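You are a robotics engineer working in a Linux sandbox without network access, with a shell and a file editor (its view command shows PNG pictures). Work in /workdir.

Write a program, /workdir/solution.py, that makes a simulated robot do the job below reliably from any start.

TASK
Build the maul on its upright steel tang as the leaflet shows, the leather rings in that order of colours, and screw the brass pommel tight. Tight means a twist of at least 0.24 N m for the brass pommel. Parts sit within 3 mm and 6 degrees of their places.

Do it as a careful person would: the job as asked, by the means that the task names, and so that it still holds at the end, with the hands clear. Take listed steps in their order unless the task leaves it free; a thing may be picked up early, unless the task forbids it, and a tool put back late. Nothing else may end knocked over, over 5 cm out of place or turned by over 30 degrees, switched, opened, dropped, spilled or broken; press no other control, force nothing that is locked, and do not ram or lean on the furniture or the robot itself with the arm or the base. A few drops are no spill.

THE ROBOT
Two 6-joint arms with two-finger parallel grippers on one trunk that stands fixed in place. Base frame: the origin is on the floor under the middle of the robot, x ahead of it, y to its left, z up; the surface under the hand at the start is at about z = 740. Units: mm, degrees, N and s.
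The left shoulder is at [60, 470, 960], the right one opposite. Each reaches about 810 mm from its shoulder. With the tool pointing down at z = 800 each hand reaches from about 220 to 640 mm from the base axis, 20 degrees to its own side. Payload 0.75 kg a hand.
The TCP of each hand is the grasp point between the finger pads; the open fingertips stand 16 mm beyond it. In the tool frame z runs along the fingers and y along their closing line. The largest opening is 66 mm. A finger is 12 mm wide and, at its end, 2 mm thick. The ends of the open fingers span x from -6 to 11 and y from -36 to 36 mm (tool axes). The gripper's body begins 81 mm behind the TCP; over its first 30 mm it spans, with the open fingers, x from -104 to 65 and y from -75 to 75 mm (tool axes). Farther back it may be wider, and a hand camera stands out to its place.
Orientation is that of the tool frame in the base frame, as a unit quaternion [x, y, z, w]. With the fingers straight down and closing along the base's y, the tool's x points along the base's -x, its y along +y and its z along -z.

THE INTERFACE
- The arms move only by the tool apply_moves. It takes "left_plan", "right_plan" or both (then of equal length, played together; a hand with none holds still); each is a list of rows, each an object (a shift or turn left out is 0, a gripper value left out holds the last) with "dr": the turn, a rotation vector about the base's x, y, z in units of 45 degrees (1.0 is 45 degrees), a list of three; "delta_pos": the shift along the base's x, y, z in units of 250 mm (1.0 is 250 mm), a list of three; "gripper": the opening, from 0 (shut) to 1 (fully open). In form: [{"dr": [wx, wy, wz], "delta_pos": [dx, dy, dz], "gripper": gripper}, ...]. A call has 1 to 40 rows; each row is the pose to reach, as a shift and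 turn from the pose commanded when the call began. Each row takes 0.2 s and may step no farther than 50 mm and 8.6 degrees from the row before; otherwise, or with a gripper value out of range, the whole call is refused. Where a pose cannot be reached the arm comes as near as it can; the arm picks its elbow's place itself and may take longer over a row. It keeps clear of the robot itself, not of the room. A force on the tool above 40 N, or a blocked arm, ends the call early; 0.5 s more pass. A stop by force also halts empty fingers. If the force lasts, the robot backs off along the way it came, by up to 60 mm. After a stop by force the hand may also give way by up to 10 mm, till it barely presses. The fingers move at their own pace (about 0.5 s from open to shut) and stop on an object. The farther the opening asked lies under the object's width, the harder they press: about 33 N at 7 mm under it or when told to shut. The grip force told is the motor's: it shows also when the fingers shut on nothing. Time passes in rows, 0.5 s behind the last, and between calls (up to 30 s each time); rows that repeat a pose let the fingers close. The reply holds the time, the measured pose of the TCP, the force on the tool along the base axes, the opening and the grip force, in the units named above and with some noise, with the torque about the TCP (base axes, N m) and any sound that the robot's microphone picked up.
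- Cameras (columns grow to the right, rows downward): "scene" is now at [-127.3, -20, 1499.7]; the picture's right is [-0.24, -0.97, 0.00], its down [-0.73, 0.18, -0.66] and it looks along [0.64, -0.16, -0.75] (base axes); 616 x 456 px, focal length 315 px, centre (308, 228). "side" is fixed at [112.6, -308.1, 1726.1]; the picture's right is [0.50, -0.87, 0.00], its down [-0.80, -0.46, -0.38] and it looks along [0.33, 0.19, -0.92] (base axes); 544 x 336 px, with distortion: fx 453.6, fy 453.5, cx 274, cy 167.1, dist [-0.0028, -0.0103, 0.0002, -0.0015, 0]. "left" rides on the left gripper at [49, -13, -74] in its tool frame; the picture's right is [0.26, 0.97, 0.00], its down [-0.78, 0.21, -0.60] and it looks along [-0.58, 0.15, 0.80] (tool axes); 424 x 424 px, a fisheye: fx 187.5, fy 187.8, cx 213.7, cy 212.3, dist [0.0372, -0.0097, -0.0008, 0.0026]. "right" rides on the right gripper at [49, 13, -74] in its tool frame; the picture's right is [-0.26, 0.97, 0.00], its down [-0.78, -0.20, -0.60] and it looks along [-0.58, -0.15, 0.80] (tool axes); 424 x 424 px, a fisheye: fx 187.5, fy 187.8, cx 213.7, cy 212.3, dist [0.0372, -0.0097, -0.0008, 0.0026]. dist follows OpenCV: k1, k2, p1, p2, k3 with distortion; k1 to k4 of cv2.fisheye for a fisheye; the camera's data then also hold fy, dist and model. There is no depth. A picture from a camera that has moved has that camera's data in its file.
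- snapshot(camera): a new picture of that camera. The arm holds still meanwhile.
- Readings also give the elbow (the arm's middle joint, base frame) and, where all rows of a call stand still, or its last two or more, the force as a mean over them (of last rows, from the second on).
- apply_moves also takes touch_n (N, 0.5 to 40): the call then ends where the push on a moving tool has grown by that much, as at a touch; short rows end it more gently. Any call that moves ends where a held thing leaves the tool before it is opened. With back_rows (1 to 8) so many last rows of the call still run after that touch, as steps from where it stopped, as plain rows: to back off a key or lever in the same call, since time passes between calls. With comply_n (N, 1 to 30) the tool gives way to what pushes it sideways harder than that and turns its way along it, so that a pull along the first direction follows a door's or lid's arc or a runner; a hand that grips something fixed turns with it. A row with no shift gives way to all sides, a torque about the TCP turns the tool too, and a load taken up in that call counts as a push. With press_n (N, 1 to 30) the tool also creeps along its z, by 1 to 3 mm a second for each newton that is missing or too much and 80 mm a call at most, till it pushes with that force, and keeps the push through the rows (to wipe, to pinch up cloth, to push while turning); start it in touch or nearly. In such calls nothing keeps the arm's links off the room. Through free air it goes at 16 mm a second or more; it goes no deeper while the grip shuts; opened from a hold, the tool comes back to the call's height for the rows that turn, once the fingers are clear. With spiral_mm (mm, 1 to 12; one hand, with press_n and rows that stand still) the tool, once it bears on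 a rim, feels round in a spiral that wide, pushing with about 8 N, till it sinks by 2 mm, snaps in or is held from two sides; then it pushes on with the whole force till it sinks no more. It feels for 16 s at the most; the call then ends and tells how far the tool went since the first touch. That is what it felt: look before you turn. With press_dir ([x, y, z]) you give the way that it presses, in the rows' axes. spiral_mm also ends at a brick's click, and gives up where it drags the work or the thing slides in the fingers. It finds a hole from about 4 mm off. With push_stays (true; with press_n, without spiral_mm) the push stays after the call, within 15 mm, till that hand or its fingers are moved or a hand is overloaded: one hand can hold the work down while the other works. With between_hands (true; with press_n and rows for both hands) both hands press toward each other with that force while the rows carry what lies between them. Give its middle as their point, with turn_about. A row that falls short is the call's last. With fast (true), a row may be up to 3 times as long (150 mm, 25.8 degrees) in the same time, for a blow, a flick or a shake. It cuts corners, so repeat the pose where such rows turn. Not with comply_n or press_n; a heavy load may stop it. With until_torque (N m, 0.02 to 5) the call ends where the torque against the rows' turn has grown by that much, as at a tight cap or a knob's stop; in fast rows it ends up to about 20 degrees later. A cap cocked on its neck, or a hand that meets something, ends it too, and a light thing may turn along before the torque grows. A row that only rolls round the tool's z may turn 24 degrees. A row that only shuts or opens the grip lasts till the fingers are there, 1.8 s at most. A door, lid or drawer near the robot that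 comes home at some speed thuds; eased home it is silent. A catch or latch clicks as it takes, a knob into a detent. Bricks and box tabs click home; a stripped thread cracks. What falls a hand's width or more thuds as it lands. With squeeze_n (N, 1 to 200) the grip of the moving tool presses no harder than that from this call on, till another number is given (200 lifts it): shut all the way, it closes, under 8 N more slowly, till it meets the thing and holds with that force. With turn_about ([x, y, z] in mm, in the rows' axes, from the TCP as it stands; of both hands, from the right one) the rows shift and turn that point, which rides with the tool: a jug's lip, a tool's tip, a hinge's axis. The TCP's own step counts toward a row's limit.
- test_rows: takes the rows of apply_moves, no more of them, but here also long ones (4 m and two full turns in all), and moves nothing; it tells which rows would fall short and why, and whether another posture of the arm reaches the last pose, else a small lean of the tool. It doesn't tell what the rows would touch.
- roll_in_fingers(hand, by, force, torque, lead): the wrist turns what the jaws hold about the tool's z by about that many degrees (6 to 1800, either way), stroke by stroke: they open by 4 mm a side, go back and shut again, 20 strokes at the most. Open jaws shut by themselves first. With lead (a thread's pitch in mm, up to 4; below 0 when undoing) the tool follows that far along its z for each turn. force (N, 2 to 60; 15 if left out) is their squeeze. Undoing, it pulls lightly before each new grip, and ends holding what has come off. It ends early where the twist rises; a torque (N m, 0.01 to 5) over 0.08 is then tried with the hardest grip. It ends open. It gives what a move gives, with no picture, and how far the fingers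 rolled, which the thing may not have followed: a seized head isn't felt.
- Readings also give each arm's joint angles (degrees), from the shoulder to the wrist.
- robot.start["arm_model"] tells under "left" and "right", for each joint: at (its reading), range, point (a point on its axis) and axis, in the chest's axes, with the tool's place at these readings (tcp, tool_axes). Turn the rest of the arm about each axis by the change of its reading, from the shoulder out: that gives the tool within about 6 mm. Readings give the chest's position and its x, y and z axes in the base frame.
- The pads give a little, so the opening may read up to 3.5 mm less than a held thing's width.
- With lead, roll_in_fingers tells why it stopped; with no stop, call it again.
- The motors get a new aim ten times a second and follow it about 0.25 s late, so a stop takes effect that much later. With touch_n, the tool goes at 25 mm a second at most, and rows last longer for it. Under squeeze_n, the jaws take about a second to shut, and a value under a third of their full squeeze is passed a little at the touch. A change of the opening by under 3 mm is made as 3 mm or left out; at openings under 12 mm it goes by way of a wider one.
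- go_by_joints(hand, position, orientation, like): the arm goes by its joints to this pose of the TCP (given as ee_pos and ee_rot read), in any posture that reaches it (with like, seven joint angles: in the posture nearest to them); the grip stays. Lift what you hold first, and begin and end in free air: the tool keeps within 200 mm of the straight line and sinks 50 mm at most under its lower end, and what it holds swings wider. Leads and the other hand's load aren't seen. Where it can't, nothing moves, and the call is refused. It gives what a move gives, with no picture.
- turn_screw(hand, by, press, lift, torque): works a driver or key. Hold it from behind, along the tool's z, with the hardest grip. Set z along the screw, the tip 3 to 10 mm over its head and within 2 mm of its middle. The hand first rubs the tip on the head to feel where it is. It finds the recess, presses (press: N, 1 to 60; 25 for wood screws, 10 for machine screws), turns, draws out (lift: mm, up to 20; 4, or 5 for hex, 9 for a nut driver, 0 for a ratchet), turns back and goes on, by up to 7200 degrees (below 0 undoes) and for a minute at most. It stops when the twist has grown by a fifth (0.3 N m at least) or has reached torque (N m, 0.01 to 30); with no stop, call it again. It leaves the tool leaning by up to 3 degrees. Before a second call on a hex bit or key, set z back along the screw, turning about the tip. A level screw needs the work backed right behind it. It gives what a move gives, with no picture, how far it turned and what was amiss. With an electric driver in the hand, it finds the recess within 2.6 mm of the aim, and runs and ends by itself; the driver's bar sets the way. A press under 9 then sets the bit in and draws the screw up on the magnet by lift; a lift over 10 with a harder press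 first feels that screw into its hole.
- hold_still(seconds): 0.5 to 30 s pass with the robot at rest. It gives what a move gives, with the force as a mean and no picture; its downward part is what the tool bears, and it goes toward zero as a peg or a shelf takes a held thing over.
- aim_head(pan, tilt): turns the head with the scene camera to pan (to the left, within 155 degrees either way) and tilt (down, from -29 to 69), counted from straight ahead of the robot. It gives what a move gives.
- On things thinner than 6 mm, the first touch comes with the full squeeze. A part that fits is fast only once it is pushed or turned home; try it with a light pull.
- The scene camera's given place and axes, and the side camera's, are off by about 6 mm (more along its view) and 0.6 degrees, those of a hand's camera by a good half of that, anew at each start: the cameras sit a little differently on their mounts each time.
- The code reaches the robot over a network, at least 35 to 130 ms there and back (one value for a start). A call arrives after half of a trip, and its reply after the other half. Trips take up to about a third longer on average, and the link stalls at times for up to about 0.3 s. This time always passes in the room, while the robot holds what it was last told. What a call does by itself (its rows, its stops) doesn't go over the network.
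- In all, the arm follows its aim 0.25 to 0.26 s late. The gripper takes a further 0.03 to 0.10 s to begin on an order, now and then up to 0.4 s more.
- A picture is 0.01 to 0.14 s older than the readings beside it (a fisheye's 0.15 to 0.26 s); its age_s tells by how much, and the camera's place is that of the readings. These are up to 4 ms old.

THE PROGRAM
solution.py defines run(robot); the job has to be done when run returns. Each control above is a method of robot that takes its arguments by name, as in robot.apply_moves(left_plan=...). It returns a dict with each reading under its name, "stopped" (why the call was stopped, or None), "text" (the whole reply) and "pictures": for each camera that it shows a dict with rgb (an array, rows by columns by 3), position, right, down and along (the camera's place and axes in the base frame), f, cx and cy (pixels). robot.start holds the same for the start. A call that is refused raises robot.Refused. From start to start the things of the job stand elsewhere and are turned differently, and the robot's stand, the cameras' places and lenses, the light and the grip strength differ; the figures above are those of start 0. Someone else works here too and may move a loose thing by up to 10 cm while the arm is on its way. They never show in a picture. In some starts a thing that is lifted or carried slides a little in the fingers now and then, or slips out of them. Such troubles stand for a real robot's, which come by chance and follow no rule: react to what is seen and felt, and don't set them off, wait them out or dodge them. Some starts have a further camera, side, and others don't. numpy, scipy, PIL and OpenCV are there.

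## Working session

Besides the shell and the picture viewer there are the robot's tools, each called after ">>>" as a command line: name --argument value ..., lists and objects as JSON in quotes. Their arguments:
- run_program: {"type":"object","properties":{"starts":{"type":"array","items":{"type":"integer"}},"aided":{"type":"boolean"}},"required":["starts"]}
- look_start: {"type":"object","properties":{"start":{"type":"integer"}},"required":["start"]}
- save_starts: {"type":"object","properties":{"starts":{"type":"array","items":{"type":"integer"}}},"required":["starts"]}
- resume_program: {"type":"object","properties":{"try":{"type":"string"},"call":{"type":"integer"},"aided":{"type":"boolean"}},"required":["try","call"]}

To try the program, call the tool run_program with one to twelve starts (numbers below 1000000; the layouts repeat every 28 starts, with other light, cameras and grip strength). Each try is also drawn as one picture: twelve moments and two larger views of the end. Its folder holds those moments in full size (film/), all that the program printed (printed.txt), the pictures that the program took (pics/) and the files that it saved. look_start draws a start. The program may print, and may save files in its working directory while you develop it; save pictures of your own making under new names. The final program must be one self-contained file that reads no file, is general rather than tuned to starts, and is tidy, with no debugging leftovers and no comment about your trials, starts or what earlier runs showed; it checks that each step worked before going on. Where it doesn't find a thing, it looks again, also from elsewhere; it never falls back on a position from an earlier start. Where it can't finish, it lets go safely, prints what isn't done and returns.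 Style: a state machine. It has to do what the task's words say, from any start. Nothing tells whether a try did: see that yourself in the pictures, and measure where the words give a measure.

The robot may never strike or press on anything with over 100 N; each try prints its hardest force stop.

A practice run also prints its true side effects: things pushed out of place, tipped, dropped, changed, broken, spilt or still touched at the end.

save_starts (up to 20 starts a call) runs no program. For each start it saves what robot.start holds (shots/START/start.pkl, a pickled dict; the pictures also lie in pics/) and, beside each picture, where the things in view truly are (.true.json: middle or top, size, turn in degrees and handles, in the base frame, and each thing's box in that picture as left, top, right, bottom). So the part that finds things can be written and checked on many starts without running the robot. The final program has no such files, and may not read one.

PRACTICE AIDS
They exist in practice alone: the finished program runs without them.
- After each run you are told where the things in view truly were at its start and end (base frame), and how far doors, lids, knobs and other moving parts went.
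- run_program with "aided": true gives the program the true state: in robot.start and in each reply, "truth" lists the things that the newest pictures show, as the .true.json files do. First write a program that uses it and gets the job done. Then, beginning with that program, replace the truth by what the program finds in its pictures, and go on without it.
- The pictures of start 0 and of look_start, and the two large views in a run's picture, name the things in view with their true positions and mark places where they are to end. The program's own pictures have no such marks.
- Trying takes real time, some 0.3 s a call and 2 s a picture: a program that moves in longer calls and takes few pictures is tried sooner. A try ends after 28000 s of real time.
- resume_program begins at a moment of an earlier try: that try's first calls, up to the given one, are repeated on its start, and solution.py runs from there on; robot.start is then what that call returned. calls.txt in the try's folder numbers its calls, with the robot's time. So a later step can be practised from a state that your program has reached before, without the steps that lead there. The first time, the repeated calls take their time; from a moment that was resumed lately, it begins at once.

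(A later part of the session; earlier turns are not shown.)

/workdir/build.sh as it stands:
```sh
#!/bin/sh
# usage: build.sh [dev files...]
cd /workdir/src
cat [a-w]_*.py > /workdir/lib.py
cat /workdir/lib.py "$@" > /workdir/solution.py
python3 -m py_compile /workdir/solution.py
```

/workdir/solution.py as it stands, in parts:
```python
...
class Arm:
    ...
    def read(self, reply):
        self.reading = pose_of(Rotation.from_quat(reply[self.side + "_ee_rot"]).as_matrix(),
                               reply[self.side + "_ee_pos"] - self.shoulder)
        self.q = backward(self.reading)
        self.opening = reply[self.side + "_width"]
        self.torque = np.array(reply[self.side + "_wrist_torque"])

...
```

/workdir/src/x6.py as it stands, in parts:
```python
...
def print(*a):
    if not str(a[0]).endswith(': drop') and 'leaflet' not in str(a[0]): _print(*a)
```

```bash
cd /workdir; grep -l crack runs/*/trace.txt runs/*/printed.txt 2>/dev/null | head; grep -ho "heard: [a-z ,]*" runs/01[58]*/trace.txt runs/020*/trace.txt | sort | uniq -c; sh build.sh; wc solution.py; awk 'length>118{print FILENAME": "FNR": "length}' solution.py; python3 -m pyflakes solution.py 2>&1 | head; python3 - <<'E'
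import ast,re,collections
s=open('/workdir/solution.py').read(); t=ast.parse(s)
names=[n.name for n in ast.walk(t) if isinstance(n,(ast.FunctionDef,ast.ClassDef))]+[x.id for n in t.body if isinstance(n,ast.Assign) for g in n.targets for x in ast.walk(g) if isinstance(x,ast.Name)]
print([n for n in set(names) if len(re.findall(r'\b%s\b'%n,s))<2])
E
sed -n '/^def plan_grasp/,/^def plan_strokes/p' solution.py
```

```text
     46 heard: thud
      1 heard: thud, thud
 1921 10839 89748 solution.py
solution.py: 1417: 127
python3.13: No module named pyflakes
['THREAD_LENGTH', 'THREAD_RADIUS']
def plan_grasp(bench, arm, part, near=None):
    """The arm's best grasp of a part, or None; grasps turned like the pose near are preferred."""
    kind, grasps = part.kind, []
    others = bench.fixed + [other for other in bench.loose if other is not part]
    for axis in [part.axis] if kind is POMMEL else [axis for axis in (part.axis, -part.axis) if axis[2] > -0.5]:
        frame = pose_of(about(unit(np.cross(Z, axis)), angle_between(Z, axis)), part.centre)
        for tilt in range(10, STEEPEST + 1 if axis[2] > 0.5 else 91, 5):
            held = in_hand(kind, tilt)
            poses = frame @ upright(held, np.zeros(3), np.arange(-180, 180, 6))
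            poses = poses[np.abs(poses[:, 2, 1]) < 0.8]
            merits = ease(bench, arm, np.stack([raised(poses, h) for h in (0, 20, HOVER)], 1), kind, others)
            poses, merits = poses[merits > 0], merits[merits > 0]
            threading = len(poses) and plan_threading(bench, arm, held)
            if threading or len(poses) and tilt <= STEEPEST:
                merits += (threading[1] if threading else -5) - 0.25 * abs(tilt - 35) - 25 * np.abs(poses[:, 2, 1])
                merits -= 0.02 * np.abs(arm.joints(poses)[:, [3, 5]]).sum(1)
                for failed in bench.failed_grasps:
                    apart = twist_to(poses, failed)
                    merits -= 10 * ((length(apart[:, :3]) < 30) & (length(apart[:, 3:]) < 30))
                if near is not None:
                    merits -= 0.5 * length(twist_to(poses, near)[:, :3])
                grasps.append(Grasp(arm, part, poses[merits.argmax()], bool(threading), merits.max()))
    return max(grasps, key=lambda grasp: grasp.merit, default=None)


def plan_laying(bench, arm):
    """The pose in which the arm lets go of its part on a free spot, from which it can go on the tang."""
    held, kind = arm.held, arm.held.kind
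    builder = min(bench.arms, key=lambda one: length(one.base[:2]))
    spots = grid(range(-160, 100, 20), range(-340, 341, 20), [MAT_Z + kind.height / 2])
    gaps = bench.clearance((spots + 10 * Z, kind.radius), []) + kind.radius
    free = np.min([part.distance(spots) for part in bench.loose] + [np.abs(spots[:, :2]).max(1) - BLOCK_HALF], 0) - kind.radius
    costs = (np.abs(length((spots - builder.base)[:, :2]) - 500) + 0.3 * length(spots - arm.load.centre)
             - 3 * np.minimum(free, 45))
    spots = spots[np.argsort(costs)][((free > 20) & (gaps > 10) & on_mat(spots, kind.radius + 12))[np.argsort(costs)]]
    for lean in (0, 12, -12, 24, -24):
        tipped = Part(kind, held.centre, about(Y, lean) @ held.axis)
        rise = kind.radius * np.sin(np.radians(abs(lean))) * Z
        poses = upright(tipped, (spots + rise)[:, None], np.arange(-180, 180, 15))
        merits = ease(bench, arm, np.stack([raised(poses, h) for h in (0, HOVER)], -3), kind,
                      bench.fixed + bench.loose)
        for k in np.flatnonzero(merits.max(1) > 18)[:12]:
            grasp = plan_grasp(bench, builder, Part(kind, spots[k], Z))
            if grasp and grasp.direct:
                return poses[k, merits[k].argmax()]
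    raise Trouble("there is no spot to lay the %s on" % kind.name)


def plan_strokes(bench, place):
```

```bash
cd /workdir; ls; wc -l src/*.py; cat build.sh; cat /tmp/sub.py
```

```text
__pycache__
build.sh
cam0.py
fake.py
lib.py
lib0.py
logs.py
mont.py
pics
replay.py
runs
shots
solution.py
src
start0
v
vis0.py
   189 src/a_geom.py
   356 src/b_arm.py
   268 src/c_view.py
   386 src/d_parts.py
    89 src/dev.py
   265 src/e_bench.py
   457 src/f_job.py
     4 src/x0.py
    53 src/x1.py
   124 src/x2.py
    30 src/x3.py
    40 src/x4.py
    21 src/x5.py
    32 src/x6.py
  2314 total
#!/bin/sh
# usage: build.sh [dev files...]
cd /workdir/src
cat [a-w]_*.py > /workdir/lib.py
cat /workdir/lib.py "$@" > /workdir/solution.py
python3 -m py_compile /workdir/solution.py
def sub(path, old, new):
    path='/workdir/src/'+dict(A='a_geom.py',B='b_arm.py',C='c_view.py',D='d_parts.py',E='e_bench.py',F='f_job.py').get(path,path)
    s=open(path).read()
    assert s.count(old)==1, (path, old, s.count(old))
    open(path,'w').write(s.replace(old,new))
def between(path, first, last, new):
    path='/workdir/src/'+dict(A='a_geom.py',B='b_arm.py',C='c_view.py',D='d_parts.py',E='e_bench.py',F='f_job.py').get(path,path)
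    s=open(path).read(); i=s.index(first); j=s.index(last,i)
    open(path,'w').write(s[:i]+new+s[j:])
```

```bash
cd /workdir; cat src/a_geom.py src/b_arm.py
```

```text
"""Builds the maul on its tang in the leaflet's order and screws the pommel tight.

Places are given in the board's frame: the origin lies on the floor under the tang, x runs along
the mat's short side away from the robot, z is up. Units are mm, degrees, N and N m. A pose is a
4 x 4 matrix; a twist is a turn (rotation vector) followed by a shift, both along the board's axes.
"""
from contextlib import suppress
from copy import copy
from dataclasses import dataclass, replace
from itertools import chain

import cv2
import numpy as np
from scipy.linalg import block_diag
from scipy.spatial.transform import Rotation

X, Y, Z = np.eye(3)

TABLE_Z, MAT_Z, BLOCK_Z, SEAT_Z, TANG_TOP = 740.0, 752.0, 761.0, 764.0, 953.0
MAT_LOW, MAT_HIGH = np.array([-190.0, -370.0]), np.array([120.0, 370.0])
GRID_PITCH = 50
GRID_X, GRID_Y = range(-130, 100, GRID_PITCH), range(-330, 350, GRID_PITCH)
BLOCK_HALF, TANG_RADIUS, THREAD_RADIUS, THREAD_LENGTH = 45.0, 5.0, 4.0, 16.0


@dataclass(frozen=True)
class Kind:
    """A turned part; unless it is a plain cylinder, its profile lists (radius, place along the axis)."""
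    name: str
    colour: str
    radius: float
    height: float
    profile: tuple = ()


HEAD = Kind("head", "white", 27.0, 70.0, ((25, -35), (27.2, -32.8), (27.2, 32.8), (25, 35)))
COLLAR = Kind("collar", "brass", 21.5, 10.0)
POMMEL = Kind("pommel", "brass", 17.5, 22.0, ((16.1, -11), (17.5, -6), (17.5, 2), (15.4, 7.5), (7, 10)))
RINGS = {colour: Kind(colour + " ring", colour, 15.8, 12.0)
         for colour in ("black", "brown", "red", "white", "blue", "green")}
HOLE_RADIUS = 5.45


@dataclass(eq=False)
class Part:
    kind: Kind
    centre: np.ndarray
    axis: np.ndarray
    support: float = 1.0

    @property
    def bottom(self):
        return self.centre[2] - self.kind.height / 2

    @property
    def threaded(self):
        return length(self.centre[:2]) < 8 and self.centre[2] < TANG_TOP

    def among(self, parts, within=15.0):
        """The nearest part of this kind in a list, if one is that near."""
        near = [part for part in parts if part.kind is self.kind and length(part.centre - self.centre) < within]
        return min(near, key=lambda part: length(part.centre - self.centre), default=None)

    def moved(self, pose):
        return Part(self.kind, carry(pose, self.centre), pose[:3, :3] @ self.axis, self.support)

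    def circle(self, radius, along, count):
        spoke = unit(np.cross(self.axis, [0.3, 0.9, 0.1]))
        return (self.centre + along * self.axis
                + radius * about(self.axis, np.arange(count) * 360 / count) @ spoke)

    def surface(self, count=48):
        """Points whose hull is the part."""
        kind = self.kind
        profile = kind.profile or [(kind.radius, end * kind.height / 2) for end in (-1, 1)]
        return np.concatenate([self.circle(radius, along, count) for radius, along in profile])

    def distance(self, points):
        along = (points - self.centre) @ self.axis
        sideways = length(points - self.centre - along[..., None] * self.axis)
        return box_distance(np.stack([sideways - self.kind.radius,
                                      np.abs(along) - self.kind.height / 2], -1))


TANG = Part(Kind("tang", "steel", TANG_RADIUS, TANG_TOP - MAT_Z), (TANG_TOP + MAT_Z) / 2 * Z, Z)
FOOT = Part(Kind("tang's foot", "steel", 23.0, SEAT_Z - MAT_Z), (SEAT_Z + MAT_Z) / 2 * Z, Z)


class Trouble(Exception):
    """A step did not work out."""


# ---------------------------------------------------------------- geometry

def length(v):
    return np.linalg.norm(v, axis=-1)


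def unit(v):
    v = np.asarray(v, float)
    return v / np.maximum(length(v), 1e-9)[..., None]


def angle_between(a, b):
    return np.degrees(np.arccos(np.clip(np.sum(unit(a) * unit(b), -1), -1, 1)))


def box_distance(excess):
    """Signed distance to a box, from how far a point lies beyond each pair of its faces."""
    return length(np.maximum(excess, 0)) + np.minimum(excess.max(-1), 0)


def heading(angle):
    a = np.radians(angle)
    return np.stack([np.cos(a), np.sin(a), 0 * a], -1)


def grid(*axes):
    return np.stack(np.meshgrid(*axes, indexing="ij"), -1).reshape(-1, len(axes)).astype(float)


def turn(vector):
    """Rotation matrices from rotation vectors."""
    vector = np.array(vector, float)
    matrices = Rotation.from_rotvec(vector.reshape(-1, 3), degrees=True).as_matrix()
    return matrices.reshape(vector.shape[:-1] + (3, 3))


def turn_vector(matrix):
    vectors = Rotation.from_matrix(np.array(matrix).reshape(-1, 3, 3)).as_rotvec(degrees=True)
    return vectors.reshape(matrix.shape[:-2] + (3,))


def about(axis, angle):
    return turn(np.multiply.outer(angle, axis))


def rotate(matrix, vector):
    return (matrix @ np.asarray(vector, float)[..., None])[..., 0]


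def pose_of(matrix, place):
    pose = np.zeros(np.broadcast_shapes(np.shape(matrix)[:-2], np.shape(place)[:-1]) + (4, 4))
    pose[..., :3, :3], pose[..., :3, 3], pose[..., 3, 3] = matrix, place, 1
    return pose


def carry(pose, points):
    return rotate(pose[..., :3, :3], points) + pose[..., :3, 3]


def inverse(pose):
    back = np.swapaxes(pose[..., :3, :3], -1, -2)
    return pose_of(back, -rotate(back, pose[..., :3, 3]))


def twisted(pose, twist):
    twist = np.asarray(twist, float)
    return pose_of(turn(twist[..., :3]) @ pose[..., :3, :3], pose[..., :3, 3] + twist[..., 3:])


def shifted(pose, shift):
    return pose_of(pose[..., :3, :3], pose[..., :3, 3] + shift)


def twist_to(goal, pose):
    """The twist that takes pose to goal."""
    matrix = goal[..., :3, :3] @ np.swapaxes(pose[..., :3, :3], -1, -2)
    return np.concatenate([turn_vector(matrix), goal[..., :3, 3] - pose[..., :3, 3]], -1)


def attitude(yaw, tilt):
    """Fingers closing level and leaning by tilt from straight down toward yaw, camera below."""
    return about(Z, yaw) @ about(Y, 180 - np.asarray(tilt, float))


def yaw_of(pose, near=0.0):
    """The yaw of a tool's attitude, within half a turn of near."""
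    yaw = np.degrees(np.arctan2(-pose[0, 1], pose[1, 1]))
    return near + (yaw - near + 180) % 360 - 180


def slopes(function, x, step=0.01):
    """Value and Jacobian of a function that takes a stack of arguments."""
    values = function(x + np.vstack([np.zeros(len(x)), step * np.eye(len(x))]))
    return values[0], np.moveaxis(values[1:] - values[0], 0, -1) / step



# ---------------------------------------------------------------- kinematics

UPPER_ARM, FOREARM, HAND = np.array([60.0, 0.0, 300.0]), 300.0, 199.8
JOINT_LOW = np.array([-120.0, -95.0, 24.0, -165.0, 12.0, -165.0])
JOINT_HIGH = np.array([120.0, 68.0, 168.0, 165.0, 120.0, 165.0])
LEAST_REACH, FULL_OPENING = 100.0, 66.0


def forward(q):
    """The tool's pose from the shoulder."""
    waist = about(Z, q[..., 0])
    forearm = waist @ about(Y, q[..., 1] + q[..., 2])
    tool = forearm @ about(Z, q[..., 3]) @ about(Y, q[..., 4]) @ about(Z, q[..., 5])
    return pose_of(tool, elbow_of(q) + FOREARM * forearm[..., 2] + HAND * tool[..., 2])


def elbow_of(q):
    return about(Z, q[..., 0]) @ about(Y, q[..., 1]) @ UPPER_ARM


def backward(pose):
    """Joint angles with the elbow up and the wrist bent down; out of reach, a straight arm."""
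    wrist = pose[..., :3, 3] - HAND * pose[..., :3, 2]
    span, upper = length(wrist), length(UPPER_ARM)
    waist = np.degrees(np.arctan2(wrist[..., 1], wrist[..., 0]))
    lean = angle_between(wrist, Z)

    def corner(near, far):
        cosine = (near ** 2 + span ** 2 - far ** 2) / (2 * near * span)
        return np.degrees(np.arccos(np.clip(cosine, -1, 1)))

    shoulder = lean - corner(upper, FOREARM) - angle_between(UPPER_ARM, Z)
    forearm = lean + corner(FOREARM, upper)
    rest = about(Y, -forearm) @ about(Z, -waist) @ pose[..., :3, :3]
    return np.stack([waist, shoulder, forearm - shoulder,
                     np.degrees(np.arctan2(rest[..., 1, 2], rest[..., 0, 2])),
                     np.degrees(np.arccos(np.clip(rest[..., 2, 2], -1, 1))),
                     np.degrees(np.arctan2(rest[..., 2, 1], -rest[..., 2, 0]))], -1)


def joint_room(q):
    """How far the nearest joint is from the end of its usable range, or the wrist from over the shoulder."""
    reach = (about(Y, q[..., 1]) @ UPPER_ARM)[..., 0] + FOREARM * np.sin(np.radians(q[..., 1] + q[..., 2]))
    return np.minimum(np.minimum(q - JOINT_LOW, JOINT_HIGH - q).min(-1), (reach - LEAST_REACH) / 5)


def weight_on_joints(q):
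    """The share of its greatest gravity load that each joint bears."""
    forearm = about(Y, q[..., 1] + q[..., 2])
    wrist = forearm @ about(Z, q[..., 3])
    hand = (wrist @ about(Y, q[..., 4]))[..., 2]
    upper = about(Y, q[..., 1]) @ unit(UPPER_ARM)
    moment = np.cross(Z, hand)
    none = 0 * hand[..., 0]
    return np.stack([none, (upper + 0.7 * forearm[..., 2] + 0.15 * hand)[..., 0] / 1.85,
                     (forearm[..., 2] + 0.25 * hand)[..., 0] / 1.25,
                     np.sum(moment * forearm[..., 2], -1), np.sum(moment * wrist[..., 1], -1),
                     none], -1)


def in_rows(path):
    """The postures of a path after its first, with more put in where it steps too far for one row."""
    moves = twist_to(forward(path[1:]), forward(path[:-1]))
    counts = np.maximum(length(moves[:, 3:]) / 46, length(moves[:, :3]) / 8.2).astype(int) + 1
    return np.vstack([np.linspace(a, b, count + 1)[1:] for a, b, count in zip(path, path[1:], counts)])


class ArmModel:
    """Where the hand truly is for given joint angles, learnt from what its camera sees.

    The unknowns are joint offsets, joint sag, a twist of the shoulder and a twist of the hand.
    """

    SPREAD = np.array([3.0, 3, 3, 4, 4, 4] + [1.0] * 6
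                      + [0.7, 0.7, 1.2, 12, 12, 5] + [0.5, 0.5, 0.5, 1, 1, 1])
    UNEXPLAINED = np.diag(np.square([0.2, 0.2, 0.2, 0.8, 0.8, 0.8]))

    def __init__(self, shoulder):
        self.shoulder = shoulder
        self.errors = np.zeros(len(self.SPREAD))
        self.covariance = np.diag(self.SPREAD ** 2)
        self.sightings = []

    def pose(self, q, errors=None):
        e = self.errors if errors is None else errors
        bent = q + e[..., :6] + e[..., 6:12] * weight_on_joints(q)
        return (twisted(self.shoulder, e[..., 12:18]) @ forward(bent)
                @ twisted(np.eye(4), e[..., 18:]))

    def joints(self, pose):
        e = self.errors
        bent = backward(inverse(twisted(self.shoulder, e[12:18])) @ pose
                        @ inverse(twisted(np.eye(4), e[18:])))
        q = bent - e[:6]
        for _ in range(2):
            q = bent - e[:6] - e[6:12] * weight_on_joints(q)
        return q

    def doubt(self, q):
        """Covariance of the twist between the modelled and the true pose."""
        pose = self.pose(q)
        _, jacobian = slopes(lambda e: twist_to(self.pose(q, e), pose), self.errors)
        return jacobian @ self.covariance @ jacobian.T + self.UNEXPLAINED

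    def learn(self, q, pose, information):
        noise = np.linalg.inv(information + 1e-4 * np.eye(6)) + self.UNEXPLAINED
        self.sightings.append((q, pose, np.linalg.inv(np.linalg.cholesky(noise))))
        qs, poses, whiteners = map(np.array, zip(*self.sightings))
        for _ in range(2):
            misfit, jacobian = slopes(
                lambda e: rotate(whiteners, twist_to(self.pose(qs, e[:, None]), poses)), self.errors)
            weight = np.repeat(1 / (1 + np.sum(misfit ** 2, 1) / 25), 6)
            jacobian = jacobian.reshape(-1, len(self.errors))
            self.covariance = np.linalg.inv(
                jacobian.T @ (weight[:, None] * jacobian) + np.diag(self.SPREAD ** -2))
            self.errors = self.errors - self.covariance @ (
                jacobian.T @ (weight * misfit.ravel()) + self.errors / self.SPREAD ** 2)


# ---------------------------------------------------------------- moving an arm

FINGER_BALLS = np.array([[3, 1, 11, 5.5], [3, 3, 2, 8], [3, 7, -12, 11], [3, 13, -30, 15],
                         [3, 24, -50, 21]], float)
BODY_BALLS = np.array([[0, -52, -88, 28], [0, -18, -88, 30], [0, 18, -88, 30], [0, 52, -88, 28],
                       [-48, 0, -96, 29], [-82, 0, -96, 28], [50, -10, -80, 21], [50, 10, -80, 21],
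                       [0, 0, -125, 45], [0, 0, -165, 40], [0, 0, -200, 42]], float)
FINGERS = 2 * len(FINGER_BALLS)
# Boxes round the robot's platform, mast, left arm base and left arm column, in the base frame.
TRUNK_LOW = np.array([[-400, -600, 0], [-400, -250, 0], [-60, 350, 0], [0, 410, 0]])
TRUNK_HIGH = np.array([[185, 600, 840], [0, 250, 1700], [180, 590, 880], [120, 530, 1020]])


def hand_balls(opening):
    """Centres and radii of balls that cover the fingers and the hand, in the tool's frame."""
    finger = FINGER_BALLS + [0, opening / 2, 0, 0]
    return np.vstack([finger, finger * [1, -1, 1, 1], BODY_BALLS])


class Stiction:
    """How far ahead of its place each joint has to be aimed to move one way or the other."""

    DROOP = np.array([0, -1.1, -0.3, 0, -0.2, 0])
    SLACK = np.array([0.2, 0.3, 0.2, 0.13, 0.14, 0.13])
    SLACK_BY_LOAD = np.array([0, 0.6, 0.35, 0, 0.05, 0])

    def __init__(self):
        self.extra = np.zeros((6, 2))
        self.covariance = np.tile(np.diag([0.2, 0.06]) ** 2, (6, 1, 1))

    def band(self, q):
        """The middle and the half width of the lead within which the joints stick."""
        load = weight_on_joints(q)
        slack = self.SLACK + self.SLACK_BY_LOAD * np.abs(load) + self.extra[:, 1]
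        return self.DROOP * load + self.extra[:, 0], np.maximum(slack, 0.03)

    def learn(self, q, lead, side, moved):
        """Takes in the lead at which joints that were pushed to one side have come to rest."""
        drift = np.outer(np.minimum(np.abs(moved).max() / 20 + 0.15, 1) * self.SLACK, [1.0, 0.25])
        self.covariance += drift[:, None] ** 2 * np.eye(2)
        middle, slack = self.band(q)
        surprise = np.clip(lead - middle - side * slack, -1.5, 1.5)
        for j in np.flatnonzero((np.abs(side) == 1) & ((moved * side > 0.04) | (surprise * side > 0))):
            row = np.array([1, side[j]])
            gain = self.covariance[j] @ row / (row @ self.covariance[j] @ row + 0.04 ** 2)
            self.extra[j] += gain * surprise[j]
            self.covariance[j] -= np.outer(gain, row @ self.covariance[j])


class Arm:
    """One arm. Its joints stick, so each is aimed ahead of its goal by the slack it has shown."""

    def __init__(self, robot, side):
        self.robot, self.side = robot, side
        self.mirror = np.array([-1, 1, 1, -1, 1, -1]) if side == "left" else np.ones(6)
        start = robot.start
        self.shoulder = np.add(start["chest position"], start["arm_model"][side]["point"][1])
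        self.model = ArmModel(pose_of(np.eye(3), self.shoulder))
        self.correction = np.zeros(6)
        self.gripped = self.held = None
        self.rest = backward(pose_of(attitude(0, 10), [250, 0, 130])) - [10 * self.mirror[0], 0, 0, 0, 0, 0]
        self.read(start)
        self.aim, self.aim_known = self.q.copy(), True
        self.stiction = Stiction()
        eye = View(start["pictures"][side]).pose
        self.mount = inverse(shifted(self.reading, self.shoulder)) @ eye
        self.mount_known = False

    def read(self, reply):
        self.reading = pose_of(Rotation.from_quat(reply[self.side + "_ee_rot"]).as_matrix(),
                               reply[self.side + "_ee_pos"] - self.shoulder)
        self.q = backward(self.reading)
        self.opening = reply[self.side + "_width"]
        self.torque = np.array(reply[self.side + "_wrist_torque"])

    @property
    def pose(self):
        return twisted(self.model.pose(self.q), self.correction)

    @property
    def base(self):
        return self.model.shoulder[:3, 3]

    @property
    def bearing(self):
        """The yaw from the shoulder toward the tang."""
        return np.degrees(np.arctan2(-self.base[1], -self.base[0]))

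    @property
    def load(self):
        """The held part in the board's frame."""
        return self.held.moved(self.pose)

    def joints(self, pose):
        return self.model.joints(twisted(pose, -self.correction))

    def place_camera(self, views):
        """Corrects the camera's place on the hand by the fingertips, which stand still in all pictures."""
        still = copy(views[0])
        still.rgb = np.median([view.rgb for view in views], 0).astype(np.float32)
        mount = fit_mount(still, self.mount, self.opening)
        if mount is not None:
            change = self.mount @ inverse(mount)
            self.model.sightings = [(q, pose @ change, trust) for q, pose, trust in self.model.sightings]
            self.mount, self.mount_known = mount, True

    def balls(self, q, opening=None):
        """Centres and radii of balls that cover the fingers, the hand and the forearm.

        Without an opening, they are those of the hand as it is, with what it holds.
        """
        balls = hand_balls(self.opening if opening is None else opening)
        if self.held and opening is None:
            kind = self.held.kind
            balls = np.vstack([balls, np.r_[self.held.centre, np.hypot(kind.radius, kind.height / 2)]])
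        pose = self.model.pose(q)[..., None, :, :]
        wrist = carry(pose, -HAND * Z)
        elbow = carry(self.model.shoulder, elbow_of(q))[..., None, :]
        forearm = wrist + (elbow - wrist) * np.linspace(0.15, 1, 6)[:, None]
        return (np.concatenate([carry(pose, balls[:, :3]), forearm], -2),
                np.r_[balls[:, 3], np.full(6, 40.0)])

    def room(self, q):
        """How far the joints are from their ends, or the hand from the robot's trunk; below 0, too far in."""
        balls = hand_balls(FULL_OPENING)
        centres = (carry(forward(q)[..., None, :, :], balls[:, :3]) + self.shoulder)[..., None, :]
        centres[..., 1] = np.abs(centres[..., 1])
        gaps = box_distance(np.maximum(TRUNK_LOW - centres, centres - TRUNK_HIGH)).min(-1) - balls[:, 3]
        return np.minimum(joint_room(q), gaps.min(-1) / 2)

    def can_follow(self, path):
        return (self.room(path).min() > min(self.room(self.q), 0) - 5
                and np.abs(np.diff(path, axis=0, prepend=[self.q])).max() < 30)

    def send(self, aims, opening=None, **options):
        """Plays joint aims, one to a row; False if a stop that the options ask for ended them early."""
        aims = in_rows(np.vstack([self.aim, aims]))
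        for first in range(0, len(aims), 40):
            chunk = aims[first:first + 40]
            rows = [{"dr": (twist[:3] / 45).tolist(), "delta_pos": (twist[3:] / 250).tolist()}
                    for twist in twist_to(forward(chunk), forward(self.aim))]
            if opening is not None:
                rows[0]["gripper"] = min(opening / FULL_OPENING, 1.0)
            reply = self.robot.apply_moves(**{self.side + "_plan": rows}, **options)
            self.read(reply)
            self.aim = chunk[-1].copy()
            if reply["stopped"]:
                self.aim, self.aim_known = self.q.copy(), False
                if options:
                    return False
                raise Trouble("the %s arm was stopped: %s" % (self.side, reply["stopped"]))
            self.check_arrival(self.aim, 80, 12)
        return True

    def check_arrival(self, q, distance, angle):
        lag = twist_to(forward(q), self.reading)
        if length(lag[3:]) > distance or length(lag[:3]) > angle:
            self.aim, self.aim_known = self.q.copy(), False
            raise Trouble("the %s arm fell short" % self.side)

    def jump(self, q):
        """Goes by the joints, which also makes sure of the posture and of what the arm is aimed at."""
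        pose = shifted(forward(q), self.shoulder)
        self.read(self.robot.go_by_joints(
            hand=self.side, position=pose[:3, 3].tolist(),
            orientation=Rotation.from_matrix(pose[:3, :3]).as_quat().tolist(),
            like=np.insert(q * self.mirror, 2, 0).tolist()))
        self.aim, self.aim_known = q.copy(), True

    def follow(self, path, step=30.0, free=True, **options):
        """Takes the joints along a path, the tool going about step mm a row; free: it touches nothing."""
        if free and not self.aim_known:
            with suppress(self.robot.Refused):
                self.jump(self.q + self.stiction.band(self.q)[0])
        path = np.vstack([self.q, path])
        moves = twist_to(forward(path[1:]), forward(path[:-1]))
        cost = np.maximum.reduce([length(moves[:, 3:]), 5.5 * length(moves[:, :3]),
                                  3 * np.abs(np.diff(path, axis=0)).max(1)])
        along = np.r_[0, np.cumsum(cost + 1e-6)]
        phase = np.linspace(0, 1, int(np.ceil(1.3 * along[-1] / step)) + 1)
        at = along[-1] * (phase - 0.3 * np.sin(2 * np.pi * phase) / (2 * np.pi))
        path = np.stack([np.interp(at, along, joint) for joint in path.T], 1)
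        middle, slack = self.stiction.band(path)
        side = np.clip((self.aim - self.q - middle[0]) / slack[0], -1, 1)
        aims = []
        for k, move in enumerate(np.diff(path, axis=0), 1):
            side = np.clip(side + move / 0.025, -1, 1)
            aims.append(path[k] + middle[k] + side * slack[k])
        done = self.send(np.array(aims + aims[-1:]), **options)
        self.check_hold()
        if done and free and self.aim_known:
            self.check_arrival(path[-1], 35, 6)
            self.stiction.learn(self.q, self.aim - self.q, side, self.q - path[0])
        return done

    def line_to(self, goal):
        twist = twist_to(goal, self.pose)
        count = int(max(length(twist[3:]) / 8, length(twist[:3]) / 2)) + 1
        return self.joints(twisted(self.pose, np.outer(np.arange(1, count + 1) / count, twist)))

    def glide(self, goal, step=12.0, **options):
        """Moves the tool in a straight line."""
        path = self.line_to(goal)
        if not self.can_follow(path):
            raise Trouble("the %s arm cannot go there in a line" % self.side)
        return self.follow(path, step, **options)

    def settle(self, goal, level, height, tries):
        """Corrects until the tool is that near the goal, sideways and in height."""
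        for _ in range(tries):
            twist = twist_to(goal, self.pose)
            if length(twist[3:5]) < level and abs(twist[5]) < height and length(twist[:3]) < 1.5:
                break
            self.glide(goal)

    def withdraw(self):
        """Draws the fingers back along themselves or, failing that, up past the tang's tip."""
        for way in (-60 * self.pose[:3, 2], max(TANG_TOP + 35 - self.pose[2, 3], 45) * Z, 30 * Z):
            if self.can_follow(self.line_to(shifted(self.pose, way))):
                self.glide(shifted(self.pose, way), 18, free=False)
                break

    def grip(self, opening):
        self.send(np.tile(self.aim, (3, 1)), opening)

    def release(self, opening):
        self.held = None
        self.grip(opening)

    def holds(self):
        return -5.5 < self.opening - 2 * self.held.kind.radius < 3

    def check_hold(self):
        if self.held and not self.holds():
            raise Trouble("the %s is not in the fingers" % self.held.kind.name)
```

```bash
cd /workdir; cat src/c_view.py
```

```text
# ---------------------------------------------------------------- pictures

GAMMA = 2.2
FINGERTIP = np.array([[-7.1, 0, -11], [-2.35, 0, 16], [8.7, -0.9, 16], [14.3, 14.5, -14.2]])
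FINGER_HULL = np.vstack([FINGERTIP, [[-16, 0, -62], [19, 30, -42], [19, 55, -45], [19, 55, -70],
                                     [15, 0, -70]]])


class View:
    """A picture with its camera's pose and lens."""

    def __init__(self, picture):
        self.rgb = picture["rgb"].astype(np.float32)
        left, _, right = np.linalg.svd(np.array([picture[k] for k in ("right", "down", "along")]).T)
        self.pose = pose_of(left @ right, picture["position"])
        self.focal = np.array([picture["f"], picture.get("fy", picture["f"])])
        self.middle = np.array([picture["cx"], picture["cy"]])
        self.fisheye = picture["dist"] if picture.get("model") == "fisheye" else None
        self.free = np.zeros(self.rgb.shape[:2], np.float32)
        self.free[2:-2, 2:-2] = 1
        if self.fisheye is not None:
            rows, columns = np.indices(self.free.shape)
            self.free[np.hypot(columns - self.middle[0], rows - self.middle[1]) > 205] = 0
        green = self.rgb[::3, ::3][is_green(self.rgb[::3, ::3])]
        self.mat_colour = np.median(green, 0) if len(green) > 20 else np.array([68.0, 100, 82])

    @property
    def eye(self):
        return self.pose[:3, 3]

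    def stretch(self, angle):
        return 1 + sum(k * angle ** (2 * n + 2) for n, k in enumerate(self.fisheye))

    def project(self, points, pose=None):
        pose = self.pose if pose is None else pose
        local = (points - pose[..., None, :3, 3]) @ pose[..., :3, :3]
        if self.fisheye is None:
            return self.middle + self.focal * local[..., :2] / np.maximum(local[..., 2:], 1e-3)
        angle = np.arctan2(length(local[..., :2]), local[..., 2])[..., None]
        return self.middle + self.focal * unit(local[..., :2]) * angle * self.stretch(angle)

    def rays(self, pixels):
        flat = (pixels - self.middle) / self.focal
        radius = length(flat)[..., None]
        angle = np.arctan(radius)
        for _ in range(0 if self.fisheye is None else 6):
            angle = radius / self.stretch(angle)
        return np.concatenate([unit(flat) * np.sin(angle), np.cos(angle)], -1) @ self.pose[:3, :3].T

    def on_level(self, pixels, z):
        rays = self.rays(pixels)
        return self.eye + rays * (z - self.eye[2]) / np.minimum(rays[..., 2:], -1e-3)

    def sample(self, pixels, image=None):
        image = self.rgb if image is None else image
        count = pixels.size // 2
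        table = np.zeros((count + 512 - count % 512, 2), np.float32)
        table[:count] = pixels.reshape(-1, 2)
        values = cv2.remap(image, table.reshape(-1, 512, 2), None, cv2.INTER_LINEAR)
        return values.reshape((-1,) + image.shape[2:])[:count].reshape(pixels.shape[:-1] + image.shape[2:])

    def scale(self, point):
        """Pixels to a millimetre at a point."""
        return self.focal[0] / length(point - self.eye)

    def hide(self, points, border=3, mask=None):
        """Marks the picture of the hull of some points as not to be used."""
        mask = self.free if mask is None else mask
        ends = grid(range(len(points)), range(len(points)), (0, 0.25, 0.5))
        first, second = points[ends[:, 0].astype(int)], points[ends[:, 1].astype(int)]
        points = first + (second - first) * ends[:, 2:]
        points = points[angle_between(points - self.eye, self.pose[:3, 2]) < 80]
        if len(points):
            hull = cv2.convexHull(np.clip(self.project(points), -999, 1999).astype(np.int32))
            cv2.fillConvexPoly(mask, hull, 0)
            cv2.polylines(mask, [hull], True, 0, 2 * border)

    def across(self, outline, reach):
        """Pixels every half pixel on lines that cross an outline from the inside out."""
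        pixels = self.project(outline.points)
        along = unit(self.project(outline.points + 0.5 * outline.along) - pixels)
        normal = along[:, ::-1] * [1, -1]
        normal *= np.sign(np.sum((pixels - self.project(outline.inside)) * normal, 1))[:, None]
        return pixels[:, None] + np.arange(-reach, reach + 0.01, 0.5)[:, None] * normal[:, None], normal


@dataclass
class Outline:
    """Points on a thing's edge, the edge's direction there, and points on its inner side."""
    points: np.ndarray
    along: np.ndarray
    inside: np.ndarray

    @staticmethod
    def line(start, end, inward, spacing, margin=0.0):
        count = max(2, int(length(end - start) / spacing))
        share = margin + (1 - 2 * margin) * (np.arange(count) + 0.5) / count
        points = start + np.outer(share, end - start)
        return Outline(points, np.tile(unit(end - start), (count, 1)), points + inward)

    @staticmethod
    def joined(outlines):
        return Outline(*(np.concatenate([getattr(o, name) for o in outlines])
                         for name in ("points", "along", "inside")))


def greenness(rgb):
    return (rgb[..., 1] - rgb[..., 0]) / (rgb[..., 1] + rgb[..., 0] + 20)


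def is_green(rgb):
    return (greenness(rgb) > 0.09) & (rgb[..., 1] > 0.95 * rgb[..., 2])


def profiles(view, outline, reach):
    """Colours across an outline, with their pixels and whether those are free to be used."""
    pixels, normal = view.across(outline, reach)
    sideways = normal[:, None, ::-1] * [1, -1]
    colours = sum(view.sample(pixels + k * sideways) for k in (-1, 0, 1)) / 3
    return pixels, normal, colours, view.sample(pixels, view.free) > 0.99


def step_place(pixels, normal, colours, first, width, grey_weight):
    """Where in a window of each profile the colour is half way between its two ends."""
    rows = np.arange(len(first))
    window = colours[rows[:, None], first[:, None] + np.arange(width)] ** GAMMA
    inner, outer = window[:, :2].mean(1), window[:, -2:].mean(1)
    change = outer - inner
    probe = change - (1 - grey_weight) * change.mean(1, keepdims=True)
    share = rotate(window - inner[:, None], probe) / np.maximum(np.sum(change * probe, 1), 1e-6)[:, None]
    return pixels[rows, first] + normal * 0.5 * (np.sum(1 - np.clip(share, 0, 1), 1) - 0.5)[:, None]


def mat_edges(view, reach):
    """Points of the board's outline, the pixels at which the green ends there, and weighted normals."""
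    outline = board_outline(view.eye)
    pixels, normal, colours, free = profiles(view, outline, reach + 3)
    green, level = is_green(colours), greenness(colours)
    likely = green[:, :-12] & ~green[:, 12:] & free[:, :-12] & free[:, 12:]
    strength = np.where(likely, level[:, 4:-8] - level[:, 8:-4], 0)
    found = strength.max(1) > 0.06
    edges = step_place(pixels, normal, colours, strength.argmax(1), 13, 0.2)
    return outline.points[found], edges[found], 0.6 * normal[found]


def board_outline(eye):
    """The mat's rim, and those top edges of the block that show against the mat."""
    lines = []
    for outward in (X, Y, -X, -Y):
        along = np.cross(Z, outward)
        half = np.r_[MAT_HIGH - MAT_LOW, 0] / 2
        middle = np.r_[(MAT_HIGH + MAT_LOW) / 2, MAT_Z] + outward * half
        lines.append(Outline.line(middle - along * half, middle + along * half, -5 * outward, 8))
        if eye @ outward < BLOCK_HALF:
            middle, half = BLOCK_Z * Z + BLOCK_HALF * outward, BLOCK_HALF * along
            lines.append(Outline.line(middle - half, middle + half, 5 * outward, 6))
    return Outline.joined(lines)


def mat_lines(view, reach):
    """Points of the mat's bold grid lines, the pixels at which they show, and their normals there."""
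    lines = Outline.joined(
        [Outline.line(np.r_[x, -360, MAT_Z], np.r_[x, 360, MAT_Z], GRID_PITCH * X, 10) for x in GRID_X]
        + [Outline.line(np.r_[-180, y, MAT_Z], np.r_[110, y, MAT_Z], GRID_PITCH * Y, 10) for y in GRID_Y])
    pixels, normal, colours, free = profiles(view, lines, reach + 3)
    light = np.log(colours.sum(-1) + 10)
    ridge = light[:, 5:-5] - (light[:, :-10] + light[:, 10:]) / 2
    rows, top = np.arange(len(ridge)), ridge[:, 1:-1].argmax(1) + 1
    before, peak, after = (ridge[rows, top + k] for k in (-1, 0, 1))
    offset = (after - before) / np.maximum(4 * peak - 2 * before - 2 * after, 1e-6)
    apart = np.abs(np.sum((view.project(lines.inside) - view.project(lines.points)) * normal, 1))
    found = ((is_green(colours) & free).all(1) & (apart > 2 * reach + 6) & (peak > 0.025) & (np.abs(offset) <= 0.5)
             & (np.abs(light[rows, top] - light[rows, top + 10]) < peak + 0.03))
    return lines.points[found], (pixels[rows, top + 5] + normal * offset[:, None] / 2)[found], normal[found]


def on_mat(points, margin=0.0):
    return np.all((points[..., :2] > MAT_LOW + margin) & (points[..., :2] < MAT_HIGH - margin), -1)


def refine(misfit, x, prior, scale):
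    """Robust Gauss-Newton steps on misfits in pixels; prior is the information about x = 0."""
    for _ in range(3):
        errors, jacobian = slopes(misfit, x)
        weighted = jacobian.T / (1 + (errors / scale) ** 2) / 0.6 ** 2
        information = weighted @ jacobian
        x = x - np.linalg.solve(information + prior, weighted @ errors + prior @ x)
    return x, information, errors


def rough_turn(view, hand, mount):
    """The turn of the hand under which the green of the picture covers the mat best."""
    pixels = grid(range(4, view.free.shape[1], 8), range(4, view.free.shape[0], 8))
    pixels = pixels[view.sample(pixels, view.free) > 0.99]
    green, rays = is_green(view.sample(pixels)), view.rays(pixels) @ view.pose[:3, :3]
    best = np.zeros(3)
    for step, count in ((3.0, 4), (1.0, 2)):
        turns = best + step * grid(*[range(-count, count + 1)] * 3)
        scores = []
        for pose in twisted(hand, np.c_[turns, 0 * turns]) @ mount:
            down = rays @ pose[:3, :3].T
            spots = pose[:3, 3] + down * (MAT_Z - pose[2, 3]) / np.minimum(down[:, 2:], -1e-3)
            scores.append(np.sum((on_mat(spots) & (np.abs(spots[:, :2]).max(1) > BLOCK_HALF)) == green))
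        best = turns[np.argmax(np.array(scores) - 0.05 * length(turns) ** 2)]
    return np.r_[best, 0, 0, 0]


def register(view, hand, mount, doubt):
    """Corrects the pose of a camera's carrier by the board's edges in the picture.

    Returns the twist and the information about it that the picture gave.
    """
    lost = np.trace(doubt[:3, :3]) > 4
    view.pose = hand @ mount
    twist = rough_turn(view, hand, mount) if lost else np.zeros(6)
    for reach in (9, 7, 5, 3, 2, 2) if lost else (6, 3, 2):
        view.pose = twisted(hand, twist) @ mount
        points, pixels, normal = map(np.concatenate, zip(mat_edges(view, reach), mat_lines(view, reach)))
        twist, information, errors = refine(
            lambda x: np.sum((view.project(points, twisted(hand, x) @ mount) - pixels) * normal, -1),
            twist, np.linalg.inv(doubt), reach / 5)
    if len(errors) < 12 or np.median(np.abs(errors)) > 0.5:
        twist, information = np.zeros(6), np.zeros((6, 6))
    view.pose = twisted(hand, twist) @ mount
    return twist, information


def find_board(view):
    """The board's frame in the base frame, from a picture that shows the whole mat."""
    green = cv2.morphologyEx(is_green(cv2.blur(view.rgb, (2, 2))).astype(np.uint8), cv2.MORPH_OPEN,
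                             np.ones((3, 3)))
    count, labels, stats, _ = cv2.connectedComponentsWithStats(green)
    for label in np.argsort(-stats[1:, cv2.CC_STAT_AREA])[:3] + 1:
        spots = view.on_level(np.argwhere(labels == label)[:, ::-1], MAT_Z)[:, :2]
        middle, size, yaw = cv2.minAreaRect(spots.astype(np.float32))
        if np.allclose(sorted(size), MAT_HIGH - MAT_LOW, atol=35):
            matrix = about(Z, (yaw + 90 * (size[0] > size[1]) + 90) % 180 - 90)
            return pose_of(matrix, np.r_[middle, 0] - matrix @ np.r_[(MAT_LOW + MAT_HIGH) / 2, 0])
    return None


def finger_points(points, opening):
    """Points of one finger, given from its pad, on both fingers in the tool's frame."""
    finger = points + opening / 2 * Y
    return finger, finger * [1, -1, 1]


def fit_mount(view, mount, opening):
    """The camera's place on the hand by the dark fingertips in a picture, if they show clearly."""
    outline = Outline.joined([
        Outline.line(tip[k], tip[k + 1], 0.3 * (tip.mean(0) - (tip[k] + tip[k + 1]) / 2), 2, margin)
        for tip in finger_points(FINGERTIP, opening) for k, margin in enumerate((0.1, 0.2, 0.1))])
    shift = np.zeros(3)
    for reach in (16, 10, 5, 3, 2):
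        view.pose = shifted(mount, shift)
        pixels, normal, colours, _ = profiles(view, outline, reach + 2)
        light = np.log(colours.max(-1) + 8)
        strength = light[:, 8:] - light[:, :-8]
        found = strength.max(1) > 0.35
        edges = step_place(pixels, normal, colours, strength.argmax(1), 9, 1.0)[found]
        shift, _, errors = refine(
            lambda x: np.sum((view.project(outline.points[found], shifted(mount, x)) - edges)
                             * normal[found], -1), shift, np.eye(3) / 9, reach / 5)
    if len(errors) < 25 or np.median(np.abs(errors)) > 0.6:
        return None
    return shifted(mount, shift)
```

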